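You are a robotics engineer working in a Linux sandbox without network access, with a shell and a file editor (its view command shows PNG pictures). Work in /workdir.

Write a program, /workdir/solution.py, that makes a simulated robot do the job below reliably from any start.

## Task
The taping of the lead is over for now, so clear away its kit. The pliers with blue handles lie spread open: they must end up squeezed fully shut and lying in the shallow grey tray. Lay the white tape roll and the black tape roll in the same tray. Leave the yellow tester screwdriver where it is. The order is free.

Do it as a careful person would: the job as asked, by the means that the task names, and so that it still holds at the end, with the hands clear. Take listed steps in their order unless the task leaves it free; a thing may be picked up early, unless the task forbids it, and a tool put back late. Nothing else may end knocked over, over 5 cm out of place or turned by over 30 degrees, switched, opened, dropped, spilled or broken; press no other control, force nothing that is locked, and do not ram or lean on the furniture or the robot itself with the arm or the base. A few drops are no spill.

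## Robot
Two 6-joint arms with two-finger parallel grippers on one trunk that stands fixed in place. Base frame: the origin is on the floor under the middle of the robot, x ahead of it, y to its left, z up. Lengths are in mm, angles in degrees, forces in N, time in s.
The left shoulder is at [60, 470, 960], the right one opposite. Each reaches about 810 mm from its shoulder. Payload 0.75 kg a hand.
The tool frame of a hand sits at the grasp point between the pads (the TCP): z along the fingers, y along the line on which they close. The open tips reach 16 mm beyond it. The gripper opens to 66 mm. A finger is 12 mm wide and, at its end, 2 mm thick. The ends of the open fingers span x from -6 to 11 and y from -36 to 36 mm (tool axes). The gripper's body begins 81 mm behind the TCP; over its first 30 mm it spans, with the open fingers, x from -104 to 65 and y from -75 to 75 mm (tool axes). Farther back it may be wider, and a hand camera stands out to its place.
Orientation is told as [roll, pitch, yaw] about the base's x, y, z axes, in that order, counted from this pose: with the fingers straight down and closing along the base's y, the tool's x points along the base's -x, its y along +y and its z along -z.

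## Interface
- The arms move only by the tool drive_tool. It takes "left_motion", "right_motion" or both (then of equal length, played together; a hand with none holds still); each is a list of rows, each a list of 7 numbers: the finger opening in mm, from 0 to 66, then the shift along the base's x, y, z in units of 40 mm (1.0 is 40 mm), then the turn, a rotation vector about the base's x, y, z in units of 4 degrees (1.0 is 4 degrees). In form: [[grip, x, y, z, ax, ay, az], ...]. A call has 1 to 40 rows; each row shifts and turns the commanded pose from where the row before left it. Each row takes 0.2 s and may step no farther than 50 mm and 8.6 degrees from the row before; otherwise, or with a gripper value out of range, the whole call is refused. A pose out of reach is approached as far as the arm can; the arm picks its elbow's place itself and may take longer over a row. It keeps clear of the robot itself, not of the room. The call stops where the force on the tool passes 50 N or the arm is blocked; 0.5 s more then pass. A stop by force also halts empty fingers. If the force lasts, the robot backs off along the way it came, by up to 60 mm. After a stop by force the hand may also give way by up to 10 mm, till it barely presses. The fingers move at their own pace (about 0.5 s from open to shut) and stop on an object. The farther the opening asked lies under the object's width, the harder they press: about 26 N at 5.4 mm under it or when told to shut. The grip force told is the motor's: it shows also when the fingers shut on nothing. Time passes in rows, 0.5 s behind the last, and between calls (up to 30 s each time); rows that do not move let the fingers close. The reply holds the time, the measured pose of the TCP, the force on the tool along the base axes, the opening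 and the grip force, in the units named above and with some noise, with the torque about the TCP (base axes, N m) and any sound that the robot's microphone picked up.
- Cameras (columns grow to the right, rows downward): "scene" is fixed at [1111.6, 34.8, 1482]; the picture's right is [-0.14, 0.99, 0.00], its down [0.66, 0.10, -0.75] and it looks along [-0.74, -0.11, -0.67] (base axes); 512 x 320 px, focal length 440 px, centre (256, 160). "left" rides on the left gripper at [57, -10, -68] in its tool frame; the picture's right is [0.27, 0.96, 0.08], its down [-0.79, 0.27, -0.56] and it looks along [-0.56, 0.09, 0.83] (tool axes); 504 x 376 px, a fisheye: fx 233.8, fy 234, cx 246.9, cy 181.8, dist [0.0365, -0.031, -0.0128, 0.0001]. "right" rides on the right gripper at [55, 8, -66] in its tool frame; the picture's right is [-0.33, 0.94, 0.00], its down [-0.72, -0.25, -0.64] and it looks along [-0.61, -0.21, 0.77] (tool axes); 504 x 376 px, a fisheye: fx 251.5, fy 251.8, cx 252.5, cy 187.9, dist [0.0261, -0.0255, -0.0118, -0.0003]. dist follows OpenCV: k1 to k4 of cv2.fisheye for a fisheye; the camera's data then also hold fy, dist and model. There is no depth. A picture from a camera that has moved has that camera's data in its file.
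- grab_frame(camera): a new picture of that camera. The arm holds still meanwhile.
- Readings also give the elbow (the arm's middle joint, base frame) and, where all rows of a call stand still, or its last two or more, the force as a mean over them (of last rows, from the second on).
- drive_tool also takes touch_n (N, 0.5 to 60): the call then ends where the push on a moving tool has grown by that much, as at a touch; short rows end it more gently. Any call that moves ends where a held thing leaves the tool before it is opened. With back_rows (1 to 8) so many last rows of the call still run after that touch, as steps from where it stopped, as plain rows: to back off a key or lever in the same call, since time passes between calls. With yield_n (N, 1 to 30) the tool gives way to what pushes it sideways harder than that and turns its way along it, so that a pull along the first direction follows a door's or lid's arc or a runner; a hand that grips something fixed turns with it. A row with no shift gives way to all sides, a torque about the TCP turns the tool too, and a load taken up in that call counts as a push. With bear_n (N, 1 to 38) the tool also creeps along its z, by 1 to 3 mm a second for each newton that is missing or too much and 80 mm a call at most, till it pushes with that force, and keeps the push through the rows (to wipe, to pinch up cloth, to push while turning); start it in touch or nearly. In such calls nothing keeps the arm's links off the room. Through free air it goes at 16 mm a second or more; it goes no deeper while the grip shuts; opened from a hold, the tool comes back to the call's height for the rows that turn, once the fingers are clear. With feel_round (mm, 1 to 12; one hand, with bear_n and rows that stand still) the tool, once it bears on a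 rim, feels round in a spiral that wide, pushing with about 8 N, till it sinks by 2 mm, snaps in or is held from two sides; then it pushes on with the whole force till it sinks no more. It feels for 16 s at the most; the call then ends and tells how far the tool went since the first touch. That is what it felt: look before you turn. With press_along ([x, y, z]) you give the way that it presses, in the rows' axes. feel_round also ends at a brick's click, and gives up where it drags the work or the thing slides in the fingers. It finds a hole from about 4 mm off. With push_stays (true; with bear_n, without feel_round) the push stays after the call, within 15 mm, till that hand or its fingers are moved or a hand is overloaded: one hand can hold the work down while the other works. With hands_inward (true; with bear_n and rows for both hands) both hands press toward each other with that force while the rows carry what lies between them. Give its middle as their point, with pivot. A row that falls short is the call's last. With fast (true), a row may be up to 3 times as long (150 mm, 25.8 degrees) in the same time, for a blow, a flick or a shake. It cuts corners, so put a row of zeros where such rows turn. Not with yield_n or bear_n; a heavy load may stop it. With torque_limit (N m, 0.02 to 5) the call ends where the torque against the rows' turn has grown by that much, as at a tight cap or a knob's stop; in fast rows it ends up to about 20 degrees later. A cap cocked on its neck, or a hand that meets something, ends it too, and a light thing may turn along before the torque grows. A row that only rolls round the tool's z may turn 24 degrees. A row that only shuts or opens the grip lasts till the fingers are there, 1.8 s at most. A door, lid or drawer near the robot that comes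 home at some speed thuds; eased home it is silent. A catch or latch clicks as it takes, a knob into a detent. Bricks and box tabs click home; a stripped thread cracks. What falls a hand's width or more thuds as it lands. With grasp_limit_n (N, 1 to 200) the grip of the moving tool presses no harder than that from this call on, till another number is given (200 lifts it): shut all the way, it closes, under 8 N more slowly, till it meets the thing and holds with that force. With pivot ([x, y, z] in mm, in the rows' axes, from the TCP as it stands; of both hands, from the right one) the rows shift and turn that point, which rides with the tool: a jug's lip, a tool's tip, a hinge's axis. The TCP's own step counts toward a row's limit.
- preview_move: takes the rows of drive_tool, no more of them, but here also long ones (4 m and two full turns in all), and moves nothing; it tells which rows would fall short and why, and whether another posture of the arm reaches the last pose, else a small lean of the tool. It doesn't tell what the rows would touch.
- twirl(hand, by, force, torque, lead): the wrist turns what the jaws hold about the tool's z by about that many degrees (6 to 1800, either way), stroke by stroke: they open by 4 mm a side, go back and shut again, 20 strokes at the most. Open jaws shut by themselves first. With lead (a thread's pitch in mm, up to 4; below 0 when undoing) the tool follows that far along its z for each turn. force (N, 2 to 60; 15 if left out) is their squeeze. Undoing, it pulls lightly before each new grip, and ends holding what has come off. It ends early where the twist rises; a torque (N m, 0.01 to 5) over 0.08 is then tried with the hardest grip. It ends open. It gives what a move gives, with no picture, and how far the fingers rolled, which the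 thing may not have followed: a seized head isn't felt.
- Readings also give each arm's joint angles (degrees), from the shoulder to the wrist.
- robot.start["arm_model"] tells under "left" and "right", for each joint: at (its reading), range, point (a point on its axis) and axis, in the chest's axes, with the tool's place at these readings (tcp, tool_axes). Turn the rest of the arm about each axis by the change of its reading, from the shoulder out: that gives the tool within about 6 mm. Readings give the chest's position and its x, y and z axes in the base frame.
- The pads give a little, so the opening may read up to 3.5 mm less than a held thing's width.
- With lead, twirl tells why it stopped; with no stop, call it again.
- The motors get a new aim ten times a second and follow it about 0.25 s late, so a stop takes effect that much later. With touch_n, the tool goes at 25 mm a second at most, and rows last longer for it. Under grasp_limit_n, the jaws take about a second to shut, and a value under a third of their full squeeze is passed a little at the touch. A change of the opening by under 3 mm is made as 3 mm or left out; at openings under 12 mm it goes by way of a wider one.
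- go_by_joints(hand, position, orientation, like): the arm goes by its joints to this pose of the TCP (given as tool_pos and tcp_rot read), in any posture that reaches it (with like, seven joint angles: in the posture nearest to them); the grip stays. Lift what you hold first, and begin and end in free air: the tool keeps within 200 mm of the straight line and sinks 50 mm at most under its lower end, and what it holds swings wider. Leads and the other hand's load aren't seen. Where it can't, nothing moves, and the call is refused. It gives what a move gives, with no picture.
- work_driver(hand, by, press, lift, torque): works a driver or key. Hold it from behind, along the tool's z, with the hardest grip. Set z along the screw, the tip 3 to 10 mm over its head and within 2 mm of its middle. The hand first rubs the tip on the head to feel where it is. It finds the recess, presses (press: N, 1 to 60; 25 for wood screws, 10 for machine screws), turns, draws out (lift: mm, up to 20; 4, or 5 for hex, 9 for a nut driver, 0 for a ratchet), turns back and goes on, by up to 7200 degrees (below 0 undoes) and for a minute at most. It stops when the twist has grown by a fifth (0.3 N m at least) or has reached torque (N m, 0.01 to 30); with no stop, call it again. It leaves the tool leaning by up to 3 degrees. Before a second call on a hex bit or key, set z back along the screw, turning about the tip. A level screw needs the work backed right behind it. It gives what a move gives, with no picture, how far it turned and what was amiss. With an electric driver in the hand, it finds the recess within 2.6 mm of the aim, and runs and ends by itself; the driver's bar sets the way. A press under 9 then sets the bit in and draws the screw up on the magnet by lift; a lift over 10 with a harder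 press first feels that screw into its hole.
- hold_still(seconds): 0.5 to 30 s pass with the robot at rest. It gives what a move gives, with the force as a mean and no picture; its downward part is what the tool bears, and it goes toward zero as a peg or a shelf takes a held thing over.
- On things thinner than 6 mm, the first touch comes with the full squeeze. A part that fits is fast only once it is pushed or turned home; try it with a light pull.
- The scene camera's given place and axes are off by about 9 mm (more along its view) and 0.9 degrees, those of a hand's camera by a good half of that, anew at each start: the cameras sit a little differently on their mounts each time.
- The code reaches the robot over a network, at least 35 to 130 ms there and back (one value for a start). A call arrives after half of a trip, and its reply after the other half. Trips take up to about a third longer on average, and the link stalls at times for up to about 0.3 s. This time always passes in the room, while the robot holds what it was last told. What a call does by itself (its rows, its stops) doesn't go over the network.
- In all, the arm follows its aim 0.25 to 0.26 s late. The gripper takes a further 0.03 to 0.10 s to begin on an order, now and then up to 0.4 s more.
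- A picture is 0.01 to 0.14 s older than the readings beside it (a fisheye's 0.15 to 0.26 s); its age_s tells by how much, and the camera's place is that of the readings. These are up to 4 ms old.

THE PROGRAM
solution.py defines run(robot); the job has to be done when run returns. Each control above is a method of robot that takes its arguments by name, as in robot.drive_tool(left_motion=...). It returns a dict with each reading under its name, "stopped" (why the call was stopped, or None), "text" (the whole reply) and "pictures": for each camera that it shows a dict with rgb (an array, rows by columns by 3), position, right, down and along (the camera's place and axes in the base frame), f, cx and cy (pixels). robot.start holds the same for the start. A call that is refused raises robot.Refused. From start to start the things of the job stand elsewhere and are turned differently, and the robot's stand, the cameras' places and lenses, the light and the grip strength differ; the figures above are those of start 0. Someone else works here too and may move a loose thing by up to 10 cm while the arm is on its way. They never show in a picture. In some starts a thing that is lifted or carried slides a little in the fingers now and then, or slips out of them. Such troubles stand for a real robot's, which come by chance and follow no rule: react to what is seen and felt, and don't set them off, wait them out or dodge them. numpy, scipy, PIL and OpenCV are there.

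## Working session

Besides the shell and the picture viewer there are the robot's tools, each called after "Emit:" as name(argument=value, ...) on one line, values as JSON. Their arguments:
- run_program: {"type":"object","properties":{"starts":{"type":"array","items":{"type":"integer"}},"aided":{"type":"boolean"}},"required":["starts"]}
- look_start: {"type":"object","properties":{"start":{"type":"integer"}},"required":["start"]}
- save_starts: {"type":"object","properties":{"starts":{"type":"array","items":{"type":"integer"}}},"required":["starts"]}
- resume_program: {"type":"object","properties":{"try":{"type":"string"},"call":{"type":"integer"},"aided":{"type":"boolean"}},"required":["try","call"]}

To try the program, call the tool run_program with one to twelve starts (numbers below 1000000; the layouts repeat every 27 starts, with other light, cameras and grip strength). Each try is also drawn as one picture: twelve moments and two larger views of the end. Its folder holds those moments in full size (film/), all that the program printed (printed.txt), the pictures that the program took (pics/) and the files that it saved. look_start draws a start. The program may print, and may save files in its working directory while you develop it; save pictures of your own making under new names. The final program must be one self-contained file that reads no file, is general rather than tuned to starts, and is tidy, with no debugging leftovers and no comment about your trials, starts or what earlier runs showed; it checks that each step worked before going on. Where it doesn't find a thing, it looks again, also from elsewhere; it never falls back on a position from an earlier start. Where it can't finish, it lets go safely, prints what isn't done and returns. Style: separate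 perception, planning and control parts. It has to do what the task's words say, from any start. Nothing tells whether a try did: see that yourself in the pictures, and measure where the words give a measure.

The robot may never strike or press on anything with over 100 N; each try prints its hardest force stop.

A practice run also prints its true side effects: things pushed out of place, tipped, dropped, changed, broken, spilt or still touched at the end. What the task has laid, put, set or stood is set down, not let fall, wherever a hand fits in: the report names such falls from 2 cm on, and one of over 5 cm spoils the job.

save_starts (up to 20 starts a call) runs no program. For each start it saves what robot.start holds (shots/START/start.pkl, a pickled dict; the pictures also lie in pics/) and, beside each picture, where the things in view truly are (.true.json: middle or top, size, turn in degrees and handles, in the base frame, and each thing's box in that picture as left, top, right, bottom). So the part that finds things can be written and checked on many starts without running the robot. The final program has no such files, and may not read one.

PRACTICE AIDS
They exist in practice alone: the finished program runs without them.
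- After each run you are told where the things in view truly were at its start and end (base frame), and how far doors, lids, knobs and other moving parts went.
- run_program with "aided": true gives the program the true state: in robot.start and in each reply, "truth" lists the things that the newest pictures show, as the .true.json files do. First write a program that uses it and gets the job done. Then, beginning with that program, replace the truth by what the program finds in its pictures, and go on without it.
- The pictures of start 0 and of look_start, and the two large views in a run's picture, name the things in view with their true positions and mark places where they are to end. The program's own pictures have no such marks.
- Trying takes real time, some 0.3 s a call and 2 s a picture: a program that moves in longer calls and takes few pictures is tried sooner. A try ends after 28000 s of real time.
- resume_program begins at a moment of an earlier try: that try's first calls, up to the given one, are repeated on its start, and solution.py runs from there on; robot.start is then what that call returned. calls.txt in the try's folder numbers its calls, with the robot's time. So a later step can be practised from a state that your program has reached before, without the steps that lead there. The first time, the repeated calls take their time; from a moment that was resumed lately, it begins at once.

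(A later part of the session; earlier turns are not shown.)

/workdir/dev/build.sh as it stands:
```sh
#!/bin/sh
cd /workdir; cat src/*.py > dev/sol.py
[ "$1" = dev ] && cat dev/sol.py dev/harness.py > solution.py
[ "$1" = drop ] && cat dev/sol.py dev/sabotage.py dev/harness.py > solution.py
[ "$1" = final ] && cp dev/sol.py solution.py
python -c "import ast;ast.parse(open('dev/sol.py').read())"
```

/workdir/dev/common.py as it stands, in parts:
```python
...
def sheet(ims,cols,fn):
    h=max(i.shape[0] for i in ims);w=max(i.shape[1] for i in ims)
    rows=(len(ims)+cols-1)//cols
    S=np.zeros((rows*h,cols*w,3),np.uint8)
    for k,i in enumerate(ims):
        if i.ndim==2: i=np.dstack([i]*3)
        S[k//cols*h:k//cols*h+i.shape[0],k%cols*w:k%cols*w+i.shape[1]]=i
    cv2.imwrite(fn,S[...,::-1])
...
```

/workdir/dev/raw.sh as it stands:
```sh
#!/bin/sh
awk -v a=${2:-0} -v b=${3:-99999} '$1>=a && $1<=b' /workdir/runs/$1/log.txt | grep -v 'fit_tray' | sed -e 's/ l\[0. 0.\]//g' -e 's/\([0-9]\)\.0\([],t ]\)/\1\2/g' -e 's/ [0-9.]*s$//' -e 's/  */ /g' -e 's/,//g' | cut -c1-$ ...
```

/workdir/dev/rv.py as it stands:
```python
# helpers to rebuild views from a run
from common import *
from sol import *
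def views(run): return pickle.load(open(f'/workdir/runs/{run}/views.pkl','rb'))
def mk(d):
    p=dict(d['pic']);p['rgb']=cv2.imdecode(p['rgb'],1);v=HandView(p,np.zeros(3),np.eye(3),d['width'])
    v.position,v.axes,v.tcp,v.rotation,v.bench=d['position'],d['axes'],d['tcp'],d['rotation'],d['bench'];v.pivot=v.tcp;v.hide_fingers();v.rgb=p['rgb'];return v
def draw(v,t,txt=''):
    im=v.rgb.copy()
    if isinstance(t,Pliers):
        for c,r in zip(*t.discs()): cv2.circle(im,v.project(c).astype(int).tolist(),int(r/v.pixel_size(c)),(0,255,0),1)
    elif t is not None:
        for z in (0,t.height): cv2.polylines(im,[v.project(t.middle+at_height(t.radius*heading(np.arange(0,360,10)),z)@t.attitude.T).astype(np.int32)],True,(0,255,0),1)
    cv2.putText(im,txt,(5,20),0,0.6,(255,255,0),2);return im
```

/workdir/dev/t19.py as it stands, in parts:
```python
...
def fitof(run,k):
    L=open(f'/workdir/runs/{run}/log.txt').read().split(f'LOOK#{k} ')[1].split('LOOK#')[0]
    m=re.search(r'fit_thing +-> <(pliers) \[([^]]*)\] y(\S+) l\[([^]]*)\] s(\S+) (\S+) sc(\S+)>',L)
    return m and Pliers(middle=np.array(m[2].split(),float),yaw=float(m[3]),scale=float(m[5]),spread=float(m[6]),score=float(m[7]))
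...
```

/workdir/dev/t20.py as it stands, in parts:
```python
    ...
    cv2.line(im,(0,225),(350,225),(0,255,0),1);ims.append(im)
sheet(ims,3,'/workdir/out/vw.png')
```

Emit:
run_program(starts=[27,31,32,33,34,36], aided=true)

```text
start 27: the program ran to its end; ended at 1198 s after 565 calls; force stops 1, the hardest at 50 N; side effects: bench tray tipped; tape white on the floor; tape black on the floor; bench tray on the floor; bench tray was pushed out of place; tape black was dropped, not set down; picture: runs/013_start27/film.png
truly, at the start (base frame, mm): pliers handle middle [602.0, -244.0, 791.0], turned to 25.0 degrees (shut 0.0, open 32.0); combination pliers middle [565.0, -278.0, 791.0], turned -51.0 degrees; bench tray top [527.0, 1.0, 787.0], turned -86.0 degrees; insulating tape roll middle [440.0, 181.0, 792.0], turned 19.0 degrees; insulating tape roll middle [465.0, 289.0, 792.0], turned -108.0 degrees; bench tray middle [527.0, 1.0, 795.0], turned -86.0 degrees
truly, at the end (base frame, mm): pliers handle middle [238.0, -209.0, 7.0], turned to 24.8 degrees (shut 0.0, open 32.0); combination pliers middle [287.0, -201.0, 6.0], turned -76.0 degrees; bench tray top [166.0, -243.0, 50.0], turned -39.0 degrees; insulating tape roll middle [328.0, 19.0, 8.0], turned -119.0 degrees; battery tester slider middle [389.0, 706.0, 810.0], slid to -0.0 (shut 0.0, open 13.0); battery tester middle [410.0, 745.0, 797.0], turned -83.0 degrees; socket two switch middle [629.0, 549.0, 853.0], turned to -22.0 degrees (shut -22.0, open 22.0); socket one switch middle [640.0, 459.0, 853.0], turned to -22.0 degrees (shut -22.0, open 22.0); bulb holder switch middle [618.0, 650.0, 853.0], turned to -22.0 degrees (shut -22.0, open 22.0)
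truly, parts that move: pliers handle turns from 0 (shut) to 32 (open) degrees: 25 at the start, -0 to 25 on the way, 24.8 at the end; battery tester slider slides from 0 (shut) to 13 (open) mm: -0 at the start, -0 to -0 on the way, -0 at the end; socket two switch turns from -22 (shut) to 22 (open) degrees: -22 at the start, -22 to -22 on the way, -22 at the end; socket one switch turns from -22 (shut) to 22 (open) degrees: -22 at the start, -22 to -22 on the way, -22 at the end; bulb holder switch turns from -22 (shut) to 22 (open) degrees: -22 at the start, -22 to -22 on the way, -22 at the end; top parts chest drawer slides from 0 (shut) to 487 (open) mm: 0 at the start, 0 to 0 on the way, 0 at the end; second parts chest drawer slides from 0 (shut) to 487 (open) mm: 0 at the start, 0 to 0 on the way, 0 at the end
pliers: the fingers didn't come to rest beside it
right arm: stopped in row 16 (right hand): the held thing left the tool; the commanded pose is now the measured one
pliers: slipped out of the fingers
DROP white roll rim3
white roll: slipped out of the fingers
left arm: stopped in row 5 (left hand): the arm was blocked (hand on something outside); the commanded pose is now the measured one
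left arm: stopped in row 6 (left hand): the force on the tool passed its limit at 50 N (the readings are from after the stop); the commanded pose is now the measured one
white roll: slipped out of the fingers
white roll: not found
white roll: not found
white roll: not found
white roll: not found
white roll: not found
DROP black roll on pliers
black roll: slipped out of the fingers
black roll: not found
black roll: not found
black roll: not found
black roll: not found
black roll: not found
black roll: not found
Not done: white roll, black roll
t 1198.2 looks 202

start 31: the program ran to its end; ended at 623 s after 287 calls; force stops 0; side effects: none; picture: runs/013_start31/film.png
truly, at the start (base frame, mm): pliers handle middle [560.0, -268.0, 825.0], turned to 25.0 degrees (shut 0.0, open 32.0); combination pliers middle [520.0, -295.0, 825.0], turned -60.0 degrees; bench tray top [430.0, -69.0, 820.0], turned -86.0 degrees; insulating tape roll middle [300.0, 165.0, 826.0], turned 53.0 degrees; insulating tape roll middle [446.0, 189.0, 826.0], turned 157.0 degrees; bench tray middle [430.0, -69.0, 828.0], turned -86.0 degrees; light bulb middle [631.0, 171.0, 845.0], turned -117.0 degrees
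truly, at the end (base frame, mm): pliers handle middle [444.0, -110.0, 828.0], turned to 0.0 degrees (shut 0.0, open 32.0); combination pliers middle [443.0, -134.0, 828.0], turned 18.0 degrees; bench tray top [430.0, -69.0, 820.0], turned -87.0 degrees; insulating tape roll middle [337.0, 49.0, 837.0], turned -175.0 degrees; insulating tape roll middle [387.0, -60.0, 829.0], turned 125.0 degrees; battery tester slider middle [306.0, 598.0, 845.0], slid to 0.0 (shut 0.0, open 13.0); battery tester middle [327.0, 635.0, 831.0], turned -84.0 degrees; socket two switch middle [535.0, 445.0, 889.0], turned to -22.0 degrees (shut -22.0, open 22.0); socket one switch middle [544.0, 358.0, 889.0], turned to -22.0 degrees (shut -22.0, open 22.0)
truly, parts that move: pliers handle turns from 0 (shut) to 32 (open) degrees: 25 at the start, -0 to 25 on the way, 0 at the end; battery tester slider slides from 0 (shut) to 13 (open) mm: 0 at the start, 0 to 0 on the way, 0 at the end; socket two switch turns from -22 (shut) to 22 (open) degrees: -22 at the start, -22 to -22 on the way, -22 at the end; socket one switch turns from -22 (shut) to 22 (open) degrees: -22 at the start, -22 to -22 on the way, -22 at the end; bulb holder switch turns from -22 (shut) to 22 (open) degrees: -22 at the start, -22 to -22 on the way, -22 at the end; main breaker turns from -32 (shut) to 32 (open) degrees: 32 at the start, 32 to 32 on the way, 32 at the end
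DROP pliers rim14
pliers: slipped out of the fingers
DROP white roll rim-14
white roll: slipped out of the fingers
white roll: no longer where it was seen
white roll: no longer where it was seen
white roll: no longer where it was seen
white roll: no longer where it was seen
white roll: no longer where it was seen
white roll: no longer where it was seen
black roll: the fingers didn't come to rest beside it
DROP black roll on pliers
black roll: slipped out of the fingers
Not done: white roll
t 622.7 looks 75

start 32: the program ran to its end; ended at 1185 s after 541 calls; force stops 0; side effects: bench tray was pushed out of place; picture: runs/013_start32/film.png
truly, at the start (base frame, mm): pliers handle middle [442.0, -270.0, 840.0], turned to 25.0 degrees (shut 0.0, open 32.0); combination pliers middle [423.0, -315.0, 840.0], turned -27.0 degrees; bench tray top [408.0, 39.0, 835.0], turned 179.0 degrees; insulating tape roll middle [405.0, 217.0, 841.0], turned -18.0 degrees; insulating tape roll middle [341.0, 243.0, 841.0], turned 156.0 degrees; bench tray middle [408.0, 39.0, 844.0], turned 179.0 degrees; light bulb middle [677.0, 177.0, 860.0], turned -129.0 degrees; hand lamp holder middle [722.0, 133.0, 853.0], turned -129.0 degrees; socket one switch middle [629.0, 382.0, 906.0], turned to -22.0 degrees (shut -22.0, open 22.0)
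truly, at the end (base frame, mm): pliers handle middle [415.0, -219.0, 840.0], turned to -0.0 degrees (shut 0.0, open 32.0); combination pliers middle [413.0, -195.0, 840.0], turned -15.0 degrees; bench tray top [408.0, -6.0, 835.0], turned 136.0 degrees; insulating tape roll middle [543.0, -1.0, 860.0], turned 46.0 degrees; insulating tape roll middle [443.0, 96.0, 844.0], turned 41.0 degrees; battery tester slider middle [441.0, 672.0, 861.0], slid to 0.0 (shut 0.0, open 13.0); battery tester middle [471.0, 704.0, 847.0], turned -96.0 degrees; socket one switch middle [629.0, 382.0, 906.0], turned to -22.0 degrees (shut -22.0, open 22.0)
truly, parts that move: pliers handle turns from 0 (shut) to 32 (open) degrees: 25 at the start, -0 to 25 on the way, -0 at the end; socket one switch turns from -22 (shut) to 22 (open) degrees: -22 at the start, -22 to -22 on the way, -22 at the end; battery tester slider slides from 0 (shut) to 13 (open) mm: 0 at the start, 0 to 0 on the way, 0 at the end; socket two switch turns from -22 (shut) to 22 (open) degrees: -22 at the start, -22 to -22 on the way, -22 at the end; bulb holder switch turns from -22 (shut) to 22 (open) degrees: -22 at the start, -22 to -22 on the way, -22 at the end; top parts chest drawer slides from 0 (shut) to 478 (open) mm: 0 at the start, 0 to 0 on the way, 0 at the end
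DROP pliers rim-39
pliers: slipped out of the fingers
pliers: the grip failed
pliers: no longer where it was seen
pliers: no longer where it was seen
pliers: no longer where it was seen
pliers: no longer where it was seen
pliers: no longer where it was seen
DROP white roll rim5
white roll: slipped out of the fingers
white roll: not found
white roll: not found
white roll: not found
white roll: not found
white roll: not found
white roll: not found
DROP black roll rim9
black roll: slipped out of the fingers
Not done: pliers, white roll
t 1184.6 looks 176

start 33: the program ran to its end; ended at 1104 s after 607 calls; force stops 0; side effects: none; picture: runs/013_start33/film.png
truly, at the start (base frame, mm): pliers handle middle [409.0, -848.0, 770.0], turned to 25.0 degrees (shut 0.0, open 32.0); combination pliers middle [388.0, -892.0, 771.0], turned -30.0 degrees; bench tray top [574.0, -644.0, 766.0], turned -129.0 degrees; insulating tape roll middle [705.0, -381.0, 772.0], turned -94.0 degrees; insulating tape roll middle [767.0, -465.0, 772.0], turned -64.0 degrees; bench tray middle [574.0, -644.0, 774.0], turned -129.0 degrees
truly, at the end (base frame, mm): pliers handle middle [559.0, -633.0, 773.0], turned to -0.0 degrees (shut 0.0, open 32.0); combination pliers middle [549.0, -655.0, 774.0], turned -4.0 degrees; bench tray top [576.0, -642.0, 766.0], turned -128.0 degrees; insulating tape roll middle [656.0, -570.0, 795.0], turned -178.0 degrees; insulating tape roll middle [664.0, -606.0, 796.0], turned -164.0 degrees; bench tray middle [576.0, -642.0, 774.0], turned -128.0 degrees
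truly, parts that move: pliers handle turns from 0 (shut) to 32 (open) degrees: 25 at the start, -0 to 25 on the way, -0 at the end; top parts chest drawer slides from 0 (shut) to 479 (open) mm: 0 at the start, 0 to 0 on the way, 0 at the end; second parts chest drawer slides from 0 (shut) to 479 (open) mm: 0 at the start, 0 to 0 on the way, 0 at the end; socket one switch turns from -22 (shut) to 22 (open) degrees: -22 at the start, -22 to -22 on the way, -22 at the end; socket two switch turns from -22 (shut) to 22 (open) degrees: -22 at the start, -22 to -22 on the way, -22 at the end; bulb holder switch turns from -22 (shut) to 22 (open) degrees: -22 at the start, -22 to -22 on the way, -22 at the end; battery tester slider slides from 0 (shut) to 13 (open) mm: 0 at the start, 0 to 0 on the way, 0 at the end; top tool chest drawer slides from 0 (shut) to 479 (open) mm: 0 at the start, 0 to 0 on the way, 0 at the end
DROP pliers rim-52
pliers: slipped out of the fingers
DROP white roll rim-5
white roll: slipped out of the fingers
white roll: not found
white roll: not found
white roll: not found
white roll: not found
white roll: not found
white roll: not found
DROP black roll rim-6
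black roll: slipped out of the fingers
black roll: no longer where it was seen
black roll: no longer where it was seen
black roll: no longer where it was seen
black roll: no longer where it was seen
black roll: no longer where it was seen
black roll: no longer where it was seen
Not done: white roll, black roll
t 1104.0 looks 221

start 34: the program ran to its end; ended at 428 s after 320 calls; force stops 0; side effects: none; picture: runs/013_start34/film.png
truly, at the start (base frame, mm): pliers handle middle [477.0, -302.0, 784.0], turned to 25.0 degrees (shut 0.0, open 32.0); combination pliers middle [437.0, -322.0, 784.0], turned -69.0 degrees; bench tray top [485.0, -45.0, 780.0], turned 98.0 degrees; insulating tape roll middle [340.0, 115.0, 785.0], turned -120.0 degrees; insulating tape roll middle [465.0, 281.0, 785.0], turned -36.0 degrees; bench tray middle [485.0, -45.0, 788.0], turned 98.0 degrees
truly, at the end (base frame, mm): pliers handle middle [487.0, -60.0, 787.0], turned to 0.1 degrees (shut 0.0, open 32.0); combination pliers middle [491.0, -82.0, 787.0], turned 31.0 degrees; bench tray top [486.0, -43.0, 780.0], turned 95.0 degrees; insulating tape roll middle [495.0, 15.0, 788.0], turned -90.0 degrees; insulating tape roll middle [439.0, 11.0, 788.0], turned -111.0 degrees; battery tester slider middle [323.0, 586.0, 804.0], slid to 0.0 (shut 0.0, open 12.0); battery tester middle [343.0, 622.0, 790.0], turned -83.0 degrees; bulb holder switch middle [531.0, 537.0, 846.0], turned to -22.0 degrees (shut -22.0, open 22.0); socket two switch middle [541.0, 445.0, 846.0], turned to -22.0 degrees (shut -22.0, open 22.0); blackened bulb middle [601.0, 545.0, 905.0], turned -83.0 degrees; socket one switch middle [551.0, 363.0, 846.0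], turned to -22.0 degrees (shut -22.0, open 22.0)
truly, parts that move: pliers handle turns from 0 (shut) to 32 (open) degrees: 25 at the start, -0 to 25 on the way, 0.1 at the end; battery tester slider slides from 0 (shut) to 12 (open) mm: 0 at the start, 0 to 0 on the way, 0 at the end; bulb holder switch turns from -22 (shut) to 22 (open) degrees: -22 at the start, -22 to -22 on the way, -22 at the end; socket two switch turns from -22 (shut) to 22 (open) degrees: -22 at the start, -22 to -22 on the way, -22 at the end; socket one switch turns from -22 (shut) to 22 (open) degrees: -22 at the start, -22 to -22 on the way, -22 at the end; second parts chest drawer slides from 0 (shut) to 442 (open) mm: 0 at the start, 0 to 0 on the way, 0 at the end; main breaker turns from -32 (shut) to 32 (open) degrees: 32 at the start, 32 to 32 on the way, 32 at the end
DROP pliers rim-59
pliers: slipped out of the fingers
DROP white roll rim-4
white roll: slipped out of the fingers
white roll: the grip failed
white roll: the grip failed
white roll: the grip failed
DROP black roll rim-4
black roll: slipped out of the fingers
The shut pliers and both rolls lie in the tray.
t 427.9 looks 59

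start 36: the program ran to its end; ended at 1230 s after 580 calls; force stops 0; side effects: insulating tape roll was let fall 3 cm into its place; picture: runs/013_start36/film.png
truly, at the start (base frame, mm): pliers handle middle [300.0, -252.0, 858.0], turned to 25.0 degrees (shut 0.0, open 32.0); combination pliers middle [333.0, -215.0, 858.0], turned 134.0 degrees; bench tray top [377.0, 116.0, 853.0], turned -90.0 degrees; insulating tape roll middle [306.0, 377.0, 859.0], turned 117.0 degrees; insulating tape roll middle [418.0, 332.0, 859.0], turned -2.0 degrees; bench tray middle [377.0, 116.0, 862.0], turned -90.0 degrees; light bulb middle [641.0, 290.0, 879.0], turned -125.0 degrees; hand lamp holder middle [690.0, 247.0, 871.0], turned -125.0 degrees
truly, at the end (base frame, mm): pliers handle middle [358.0, 25.0, 877.0], turned to 0.1 degrees (shut 0.0, open 32.0); combination pliers middle [364.0, 2.0, 884.0], turned 34.0 degrees; bench tray top [377.0, 116.0, 853.0], turned -90.0 degrees; insulating tape roll middle [310.0, 204.0, 874.0], turned 49.0 degrees; insulating tape roll middle [390.0, 201.0, 874.0], turned -64.0 degrees; socket one switch middle [578.0, 496.0, 926.0], turned to -22.0 degrees (shut -22.0, open 22.0)
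truly, parts that move: pliers handle turns from 0 (shut) to 32 (open) degrees: 25 at the start, -0 to 25 on the way, 0.1 at the end; socket one switch turns from -22 (shut) to 22 (open) degrees: -22 at the start, -22 to -22 on the way, -22 at the end; socket two switch turns from -22 (shut) to 22 (open) degrees: -22 at the start, -22 to -22 on the way, -22 at the end; bulb holder switch turns from -22 (shut) to 22 (open) degrees: -22 at the start, -22 to -22 on the way, -22 at the end; battery tester slider slides from 0 (shut) to 14 (open) mm: -0 at the start, -0 to -0 on the way, -0 at the end
DROP pliers rim-5
pliers: slipped out of the fingers
pliers: no longer where it was seen
pliers: no longer where it was seen
pliers: no longer where it was seen
pliers: no longer where it was seen
pliers: no longer where it was seen
pliers: no longer where it was seen
DROP white roll rim9
white roll: slipped out of the fingers
white roll: not found
white roll: not found
white roll: not found
DROP black roll rim12
black roll: slipped out of the fingers
black roll: not found
black roll: not found
black roll: not found
black roll: not found
black roll: not found
black roll: not found
Not done: pliers, black roll
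t 1229.7 looks 219
```

```bash
cd /workdir/dev && export OMP_NUM_THREADS=1 OPENBLAS_NUM_THREADS=1 && ./build.sh dev && cat > t21.py <<'EOF'
# views after each drop
from rv import *
import sys,re
ims=[]
for run in sorted(glob.glob('/workdir/runs/'+sys.argv[1])):
    run=run.split('/')[-1];V=views(run);k=0;name=None
    for l in open(f'/workdir/runs/{run}/log.txt'):
        m=re.search(r'LOOK#(\d+)',l)
        if m: k=int(m[1])
        if ' grip ' in l and '->' in l: name=l.split('<')[1].split()[0]
        if 'stow SETBACK slipped' in l:
            d=V[k+2];v=mk(d);im=(255*(v.rgb/255.)**0.7).astype(np.uint8)[:260,80:420].copy()
            T=[f"{t['tilt']}" for t in d['truth'] if 'tilt' in t and any(x in t['name'] for x in('roll','pliers'))]
            cv2.putText(im,f'{run[9:]}:{k+2} {name[0]} '+','.join(T),(5,20),0,0.6,(255,255,0),2);ims.append(im)
sheet(ims,5,'/workdir/out/vw.png')
EOF
python t21.py '013_*'
```

```text
(no output)
```

View /workdir/out/vw.png

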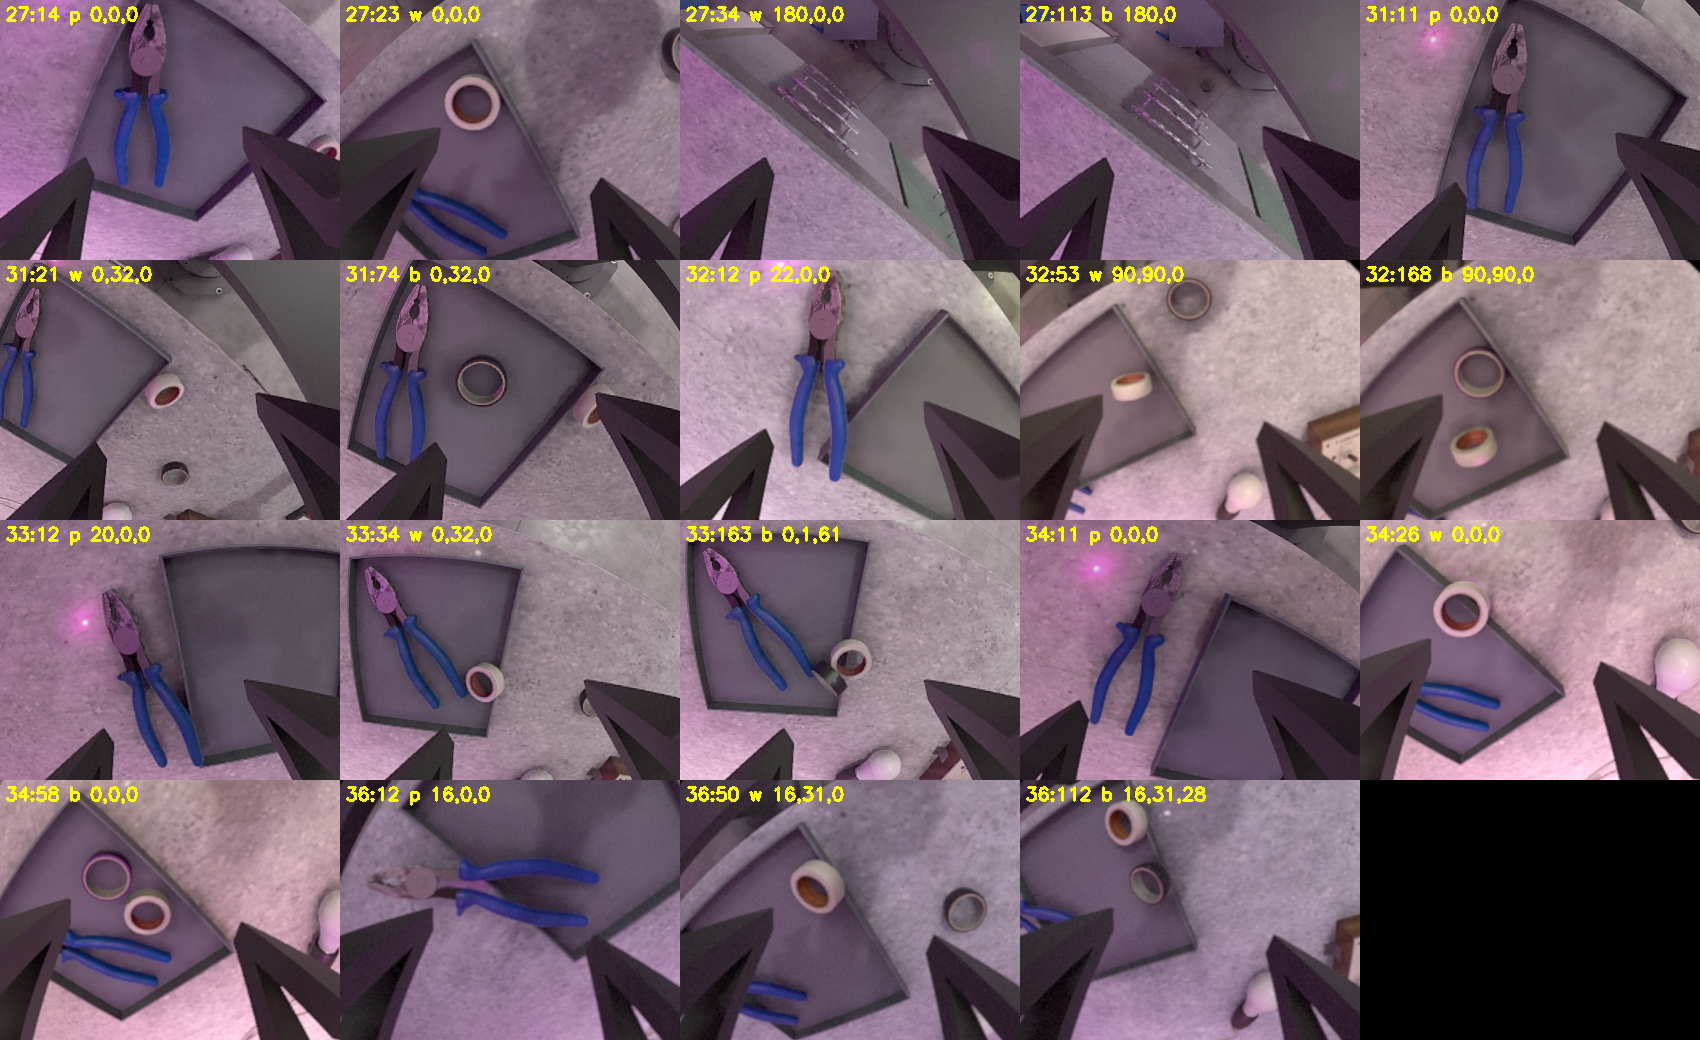

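```bash
cd /workdir/dev && export OMP_NUM_THREADS=1 OPENBLAS_NUM_THREADS=1 && python sm.py '013_start27' | cut -c1-700; T=$(grep 'LOOK#22 ' ../runs/013_start27/log.txt | awk '{print $1}'); W=190 ./raw.sh 013_start27 $T 330 | grep -v 'find_thing\|renew' | sed 's/now.*t0 W/W/' | awk '!/ \. l 1 /' | cut -c1-170 | head -60
```

```text
013_start27 [23s Pr c2.5 p-20] L14.1 **43s#5 the fingers didn't come to r** [52s Pr c2.1 p-20] L4.9 !90:stopped in row 16 (right hand): the held thing lef **94s#12 slipped out of the fingers** [115s Wl c1.1 p-5] L0.6 **158s#21 slipped out of the fingers** [164s Wl c2.7 p-5] L-0.0 TRAY+24#26 MOVED-pliers22#26 tilt-pliers8#26 tilt-tray8#26 TRAY+78#27 MOVED-pliers97#27 tilt-pliers8#27 tilt-tray8#27 TRAY+47#28 MOVED-pliers60#28 tilt-pliers9#28 tilt-tray9#28 TRAY+84#29 MOVED-pliers88#29 tilt-pliers10#29 tilt-W9#29 tilt-tray10#29 TRAY+64#30 MOVED-pliers67#30 tilt-pliers13#30 tilt-W10#30 tilt-tray13#30 !220:stopped in row 5 (left hand): the arm was blocked  TRAY+3#31 tilt-pliers12#31 tilt-W9#31 til
 160.9 . l 13 [393.1 95.9 1014.5] [-3.1 0.3 -46.7] [-0.3 0.8 -8.5] 66 
 160.9 LOOK#22 left [ 393.1 95.9 1014.5] bench 784.0~7.5 [ 1.9 -1.6 -1.6] 0.3s W[443 71 796]y81t0 B[465 289 792]y-108t0 tray[527 1 795]y-86t0
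 160.9 fit_thing -> <white roll [443.9 87. 787. ] y0 s0.934 0 sc0.04>
 160.9 fit_thing -> <white roll [441.9 70.3 787. ] y0 s1.025 0 sc0.96>
 164 . l 6 [449.9 112.6 952.5] [-2.3 0.4 -41.5] [-18 15 -3.1] 66 
 164 LOOK#23 left [449.9 112.6 952.5] bench 782.4~4.3 [ 1.9 -1.2 -1.2] 0.4s W[443 71 796]y81t0 B[465 289 792]y-108t0 tray[527 1 795]y-86t0
 164 fit_thing -> <white roll [441.8 70.4 785.4] y0 s1.033 0 sc0.94>
 164 locate white roll -> left
 164 plan_transfer left -> <plan 2.7 left <hold [ 1.8 0. 16.6] [-0. 0. -5.]> py0 <white roll [451.6 36.4 785.4] y318.8 s1.033 0 sc0.94> True>
 164 plan_transfer right -> <plan 27 right <hold [-2.2 0. 17.7] [ -0. 0. -30.]> py10 <white roll [460.7 -11.1 785.4] y18.8 s1.033 0 sc0.94> True>
 164 choose_transfer left white roll -> <plan 2.7 left <hold [ 1.8 0. 16.6] [-0. 0. -5.]> py0 <white roll [451.6 36.4 785.4] y318.8 s1.033 0 sc0.94> True>
 169.1 . l 12 [440.5 68.5 951.1] [-2.4 -4.4 1.7] [-9.5 10.8 -1.8] 66 
 171.1 . l 7 [440.6 71.3 884.6] [-2.1 -4.1 1.1] [3 -4.1 5.2] 66 
 171.1 LOOK#24 left [440.6 71.3 884.6] bench 782.9~2.9 [ 2.1 -1.3 -1.2] 0.4s W[443 71 796]y81t0 B[465 289 792]y-108t0 tray[527 1 795]y-86t0
 171.1 fit_thing -> <white roll [442. 71.3 785.9] y0 s1.033 0 sc0.95>
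 173.4 . l 6 [440.4 70.7 832.5] [-1.8 -3.5 1.5] [2.3 -3.7 5.3] 66 
 173.4 LOOK#25 left [440.4 70.7 832.5] bench 783.5~2 [ 2. -1.2 -1.2] 0.4s W[443 71 796]y81t0 B[465 289 792]y-108t0 tray[527 1 795]y-86t0
 173.4 fit_thing -> <white roll [442.3 71.1 786.5] y0 s1.031 0 sc0.93>
 183.5 lower left [444.2 71.1 803.1] -> -0
 189.5 . l 3 [444.7 70.1 803.2] [-2.4 -3.9 1.2] [13.9 -14.9 7] 52.7 
 189.5 grip white roll -> <white roll [442.3 71.1 786.5] y0 s1.031 0 sc0.93>
 191.3 . l 6 [440.4 75 824.2] [-1.1 -2.7 0.7] [2.8 -2.2 -13.9] 52.7 
 192.7 . l 4 [445.5 70.3 839.4] [-2.3 -4 1.1] [13.4 -13 -9.7] 53 
 192.7 LOOK#26 left [445.5 70.3 839.4] bench 785.4~2.1 [ 1.6 -1.2 -1.2] 0.4s now-0 pliers[525 -65 814]y25t8 W[448 68 832]y80t4 B[465 289 792]y-108t0 tray[524 -9 817]y-89t
 192.7 fit_thing -> <white roll [444.7 67.9 825. ] y-0.1 l[-0.2 3.8] s1.031 0 sc0.90>
 197.9 . l 20 [465 44.2 837.1] [-3 -4.7 -42.7] [-21.3 21.5 -4.1] 53 
 198.9 . l 2 [461 43.6 840.9] [-2.3 -5.5 -44.4] [25.8 -24.3 -6.2] 53 
 198.9 LOOK#27 left [461. 43.6 840.9] bench 787.7~2.1 [ 1.3 -1.2 -1.2] 0.4s now-0 pliers[449 -126 812]y-14t8 W[461 41 833]y33t5 B[465 289 792]y-108t0 tray[474 -69 817]y-1
 198.9 fit_thing -> <white roll [458.9 42.6 826.5] y-45.6 l[4.3 4.3] s1.031 0 sc0.88>
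 198.9 find_tray [533.3 -3.2 787.7] 150 [253.8 213. ] -> <tray [495.3 -70.7 787.7] y140.4 [253.8 213. ] sc0.56 n3>
 203.7 . l 12 [467.2 13 843] [-2.1 -5.8 -67.8] [-20.9 24.5 -2.7] 53 
 203.7 LOOK#28 left [467.2 13. 843. ] bench 787.9~2.1 [ 1. -1.3 -0.9] 0.3s now-0 pliers[390 -137 813]y-37t9 W[467 11 835]y9t6 B[465 289 792]y-108t0 tray[435 -95 818]y-152
 203.7 fit_thing -> <white roll [465. 12.6 828.2] y-68.6 l[5.7 2.3] s1.031 0 sc0.89>
 203.7 find_tray [495.3 -70.7 787.9] 150 [253.8 213. ] -> <tray [ 453.5 -106.8 787.9] y117.2 [253.8 213. ] sc0.74 n3>
 207.9 . l 9 [410.7 -30.4 843] [-1.8 -5.7 -77.8] [21.2 -28.5 -4.6] 52.7 
 207.9 LOOK#29 left [410.7 -30.4 843. ] bench 787.9~3.6 [ 1. -1.3 -0.9] 0.3s now-0 pliers[305 -161 810]y-48t10 W[410 -32 835]y-2t9 B[465 289 792]y-108t0 tray[358 -128 816
 207.9 fit_thing -> <white roll [408.4 -29.9 828.7] y-78.6 l[9.1 1.7] s1.031 0 sc0.88>
 207.9 find_tray [ 453.5 -106.8 787.9] 150 [253.8 213. ] -> <tray [ 374.2 -143. 787.9] y105.9 [253.8 213. ] sc0.74 n3>
 212.1 . l 9 [365.2 -56.5 845.8] [-0.6 -5.9 -86.1] [23.4 -21.5 -5.3] 52.7 
 213.7 . l 5 [363.9 -58.2 847.4] [-0.1 -6.5 -86.8] [35.7 -30.4 -2.6] 52.7 
 215.1 . l 4 [363.1 -59.3 851] [0.1 -6.6 -87.8] [11.5 19.5 -2.3] 53 
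 216.5 . l 4 [363 -59.4 849.1] [-0.3 -6.4 -87.3] [12.2 29.1 -1.6] 53 
 216.5 LOOK#30 left [363. -59.4 849.1] bench 785.3~2.2 [ 1.3 -1.7 -0.5] 0.3s now-0 pliers[239 -171 806]y-56t13 W[363 -62 842]y-13t10 B[465 289 792]y-108t0 tray[297 -147 8
 216.5 fit_thing -> <white roll [361.4 -57.7 836.3] y-87.6 l[10.9 -1.5] s1.031 0 sc0.89>
 216.5 find_tray [ 374.2 -143. 785.3] 150 [253.8 213. ] -> <tray [ 319. -171.6 785.3] y95.6 [253.8 213. ] sc0.52 n3>
 220 . l 9 [365.9 -58 844.7] [-0.7 -6.4 -87.7] [-11.9 20.1 -5.1] 53 stopped in row 5 (left hand): the arm was blocked (hand on something outside); the commanded pose is n
 220 LOOK#31 left [365.9 -58. 844.7] bench 785.3~2.4 [ 1.3 -1.7 -0.5] 0.3s now-0 pliers[240 -169 804]y-57t12 W[365 -60 837]y-13t9 B[465 289 792]y-108t0 tray[299 -145 813]
 220 fit_thing -> <white roll [364.4 -55.6 832. ] y-88.1 l[10.9 -1.2] s1.031 0 sc0.89>
 222.4 . l 11 [359.7 -65.3 862.1] [1 -8.4 -89.9] [-16.1 25.2 -2.7] 55.8 stopped in row 6 (left hand): the force on the tool passed its limit at 50 N (the readings are fro
 222.4 LOOK#32 left [359.7 -65.3 862.1] bench 787.3~2.4 [ 1. -0.9 -0.5] 0.3s now0 pliers[242 -160 679]y-66t43 W[314 -133 743]y-37t52 B[465 289 792]y-108t0 tray[294 -142 7
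 222.4 fit_thing -> <white roll [360. -53.2 852.4] y-90.1 l[ 7.7 -2.3] s1.031 0 sc0.58>
 222.4 find_tray [ 315.7 -170.3 787.3] 150 [253.8 213. ] -> None
 226.7 . l 10 [231.9 -102.4 833] [-3.8 -6.2 -101.3] [-1.7 8.2 -1.1] 0 heard: thud thud thud thud
 228.7 . l 7 [288.1 -93.2 854] [-0.4 -6.7 -98.2] [-10.3 23.7 -1.1] 0 
 230.2 . l 4 [289.6 -93.7 844.1] [-0.6 -7.1 -98] [2.5 -6.9 4.9] 0 
 231.4 . l 2 [285.1 -90.8 840.2] [-1.5 -5.9 -97.9] [-6.7 16.6 0.8] 0 
 232.6 . l 3 [285.1 -90.8 840.2] [-1.5 -5.9 -97.9] [-3.5 10.3 1.2] 0 
 234.5 . l 7 [281.7 -86.7 909.3] [-1.5 -6.2 -98.2] [-11.1 26.9 -3.7] 0 
 234.5 carry SETBACK slipped out of the fingers
 234.5 stow SETBACK slipped out of the fingers
```

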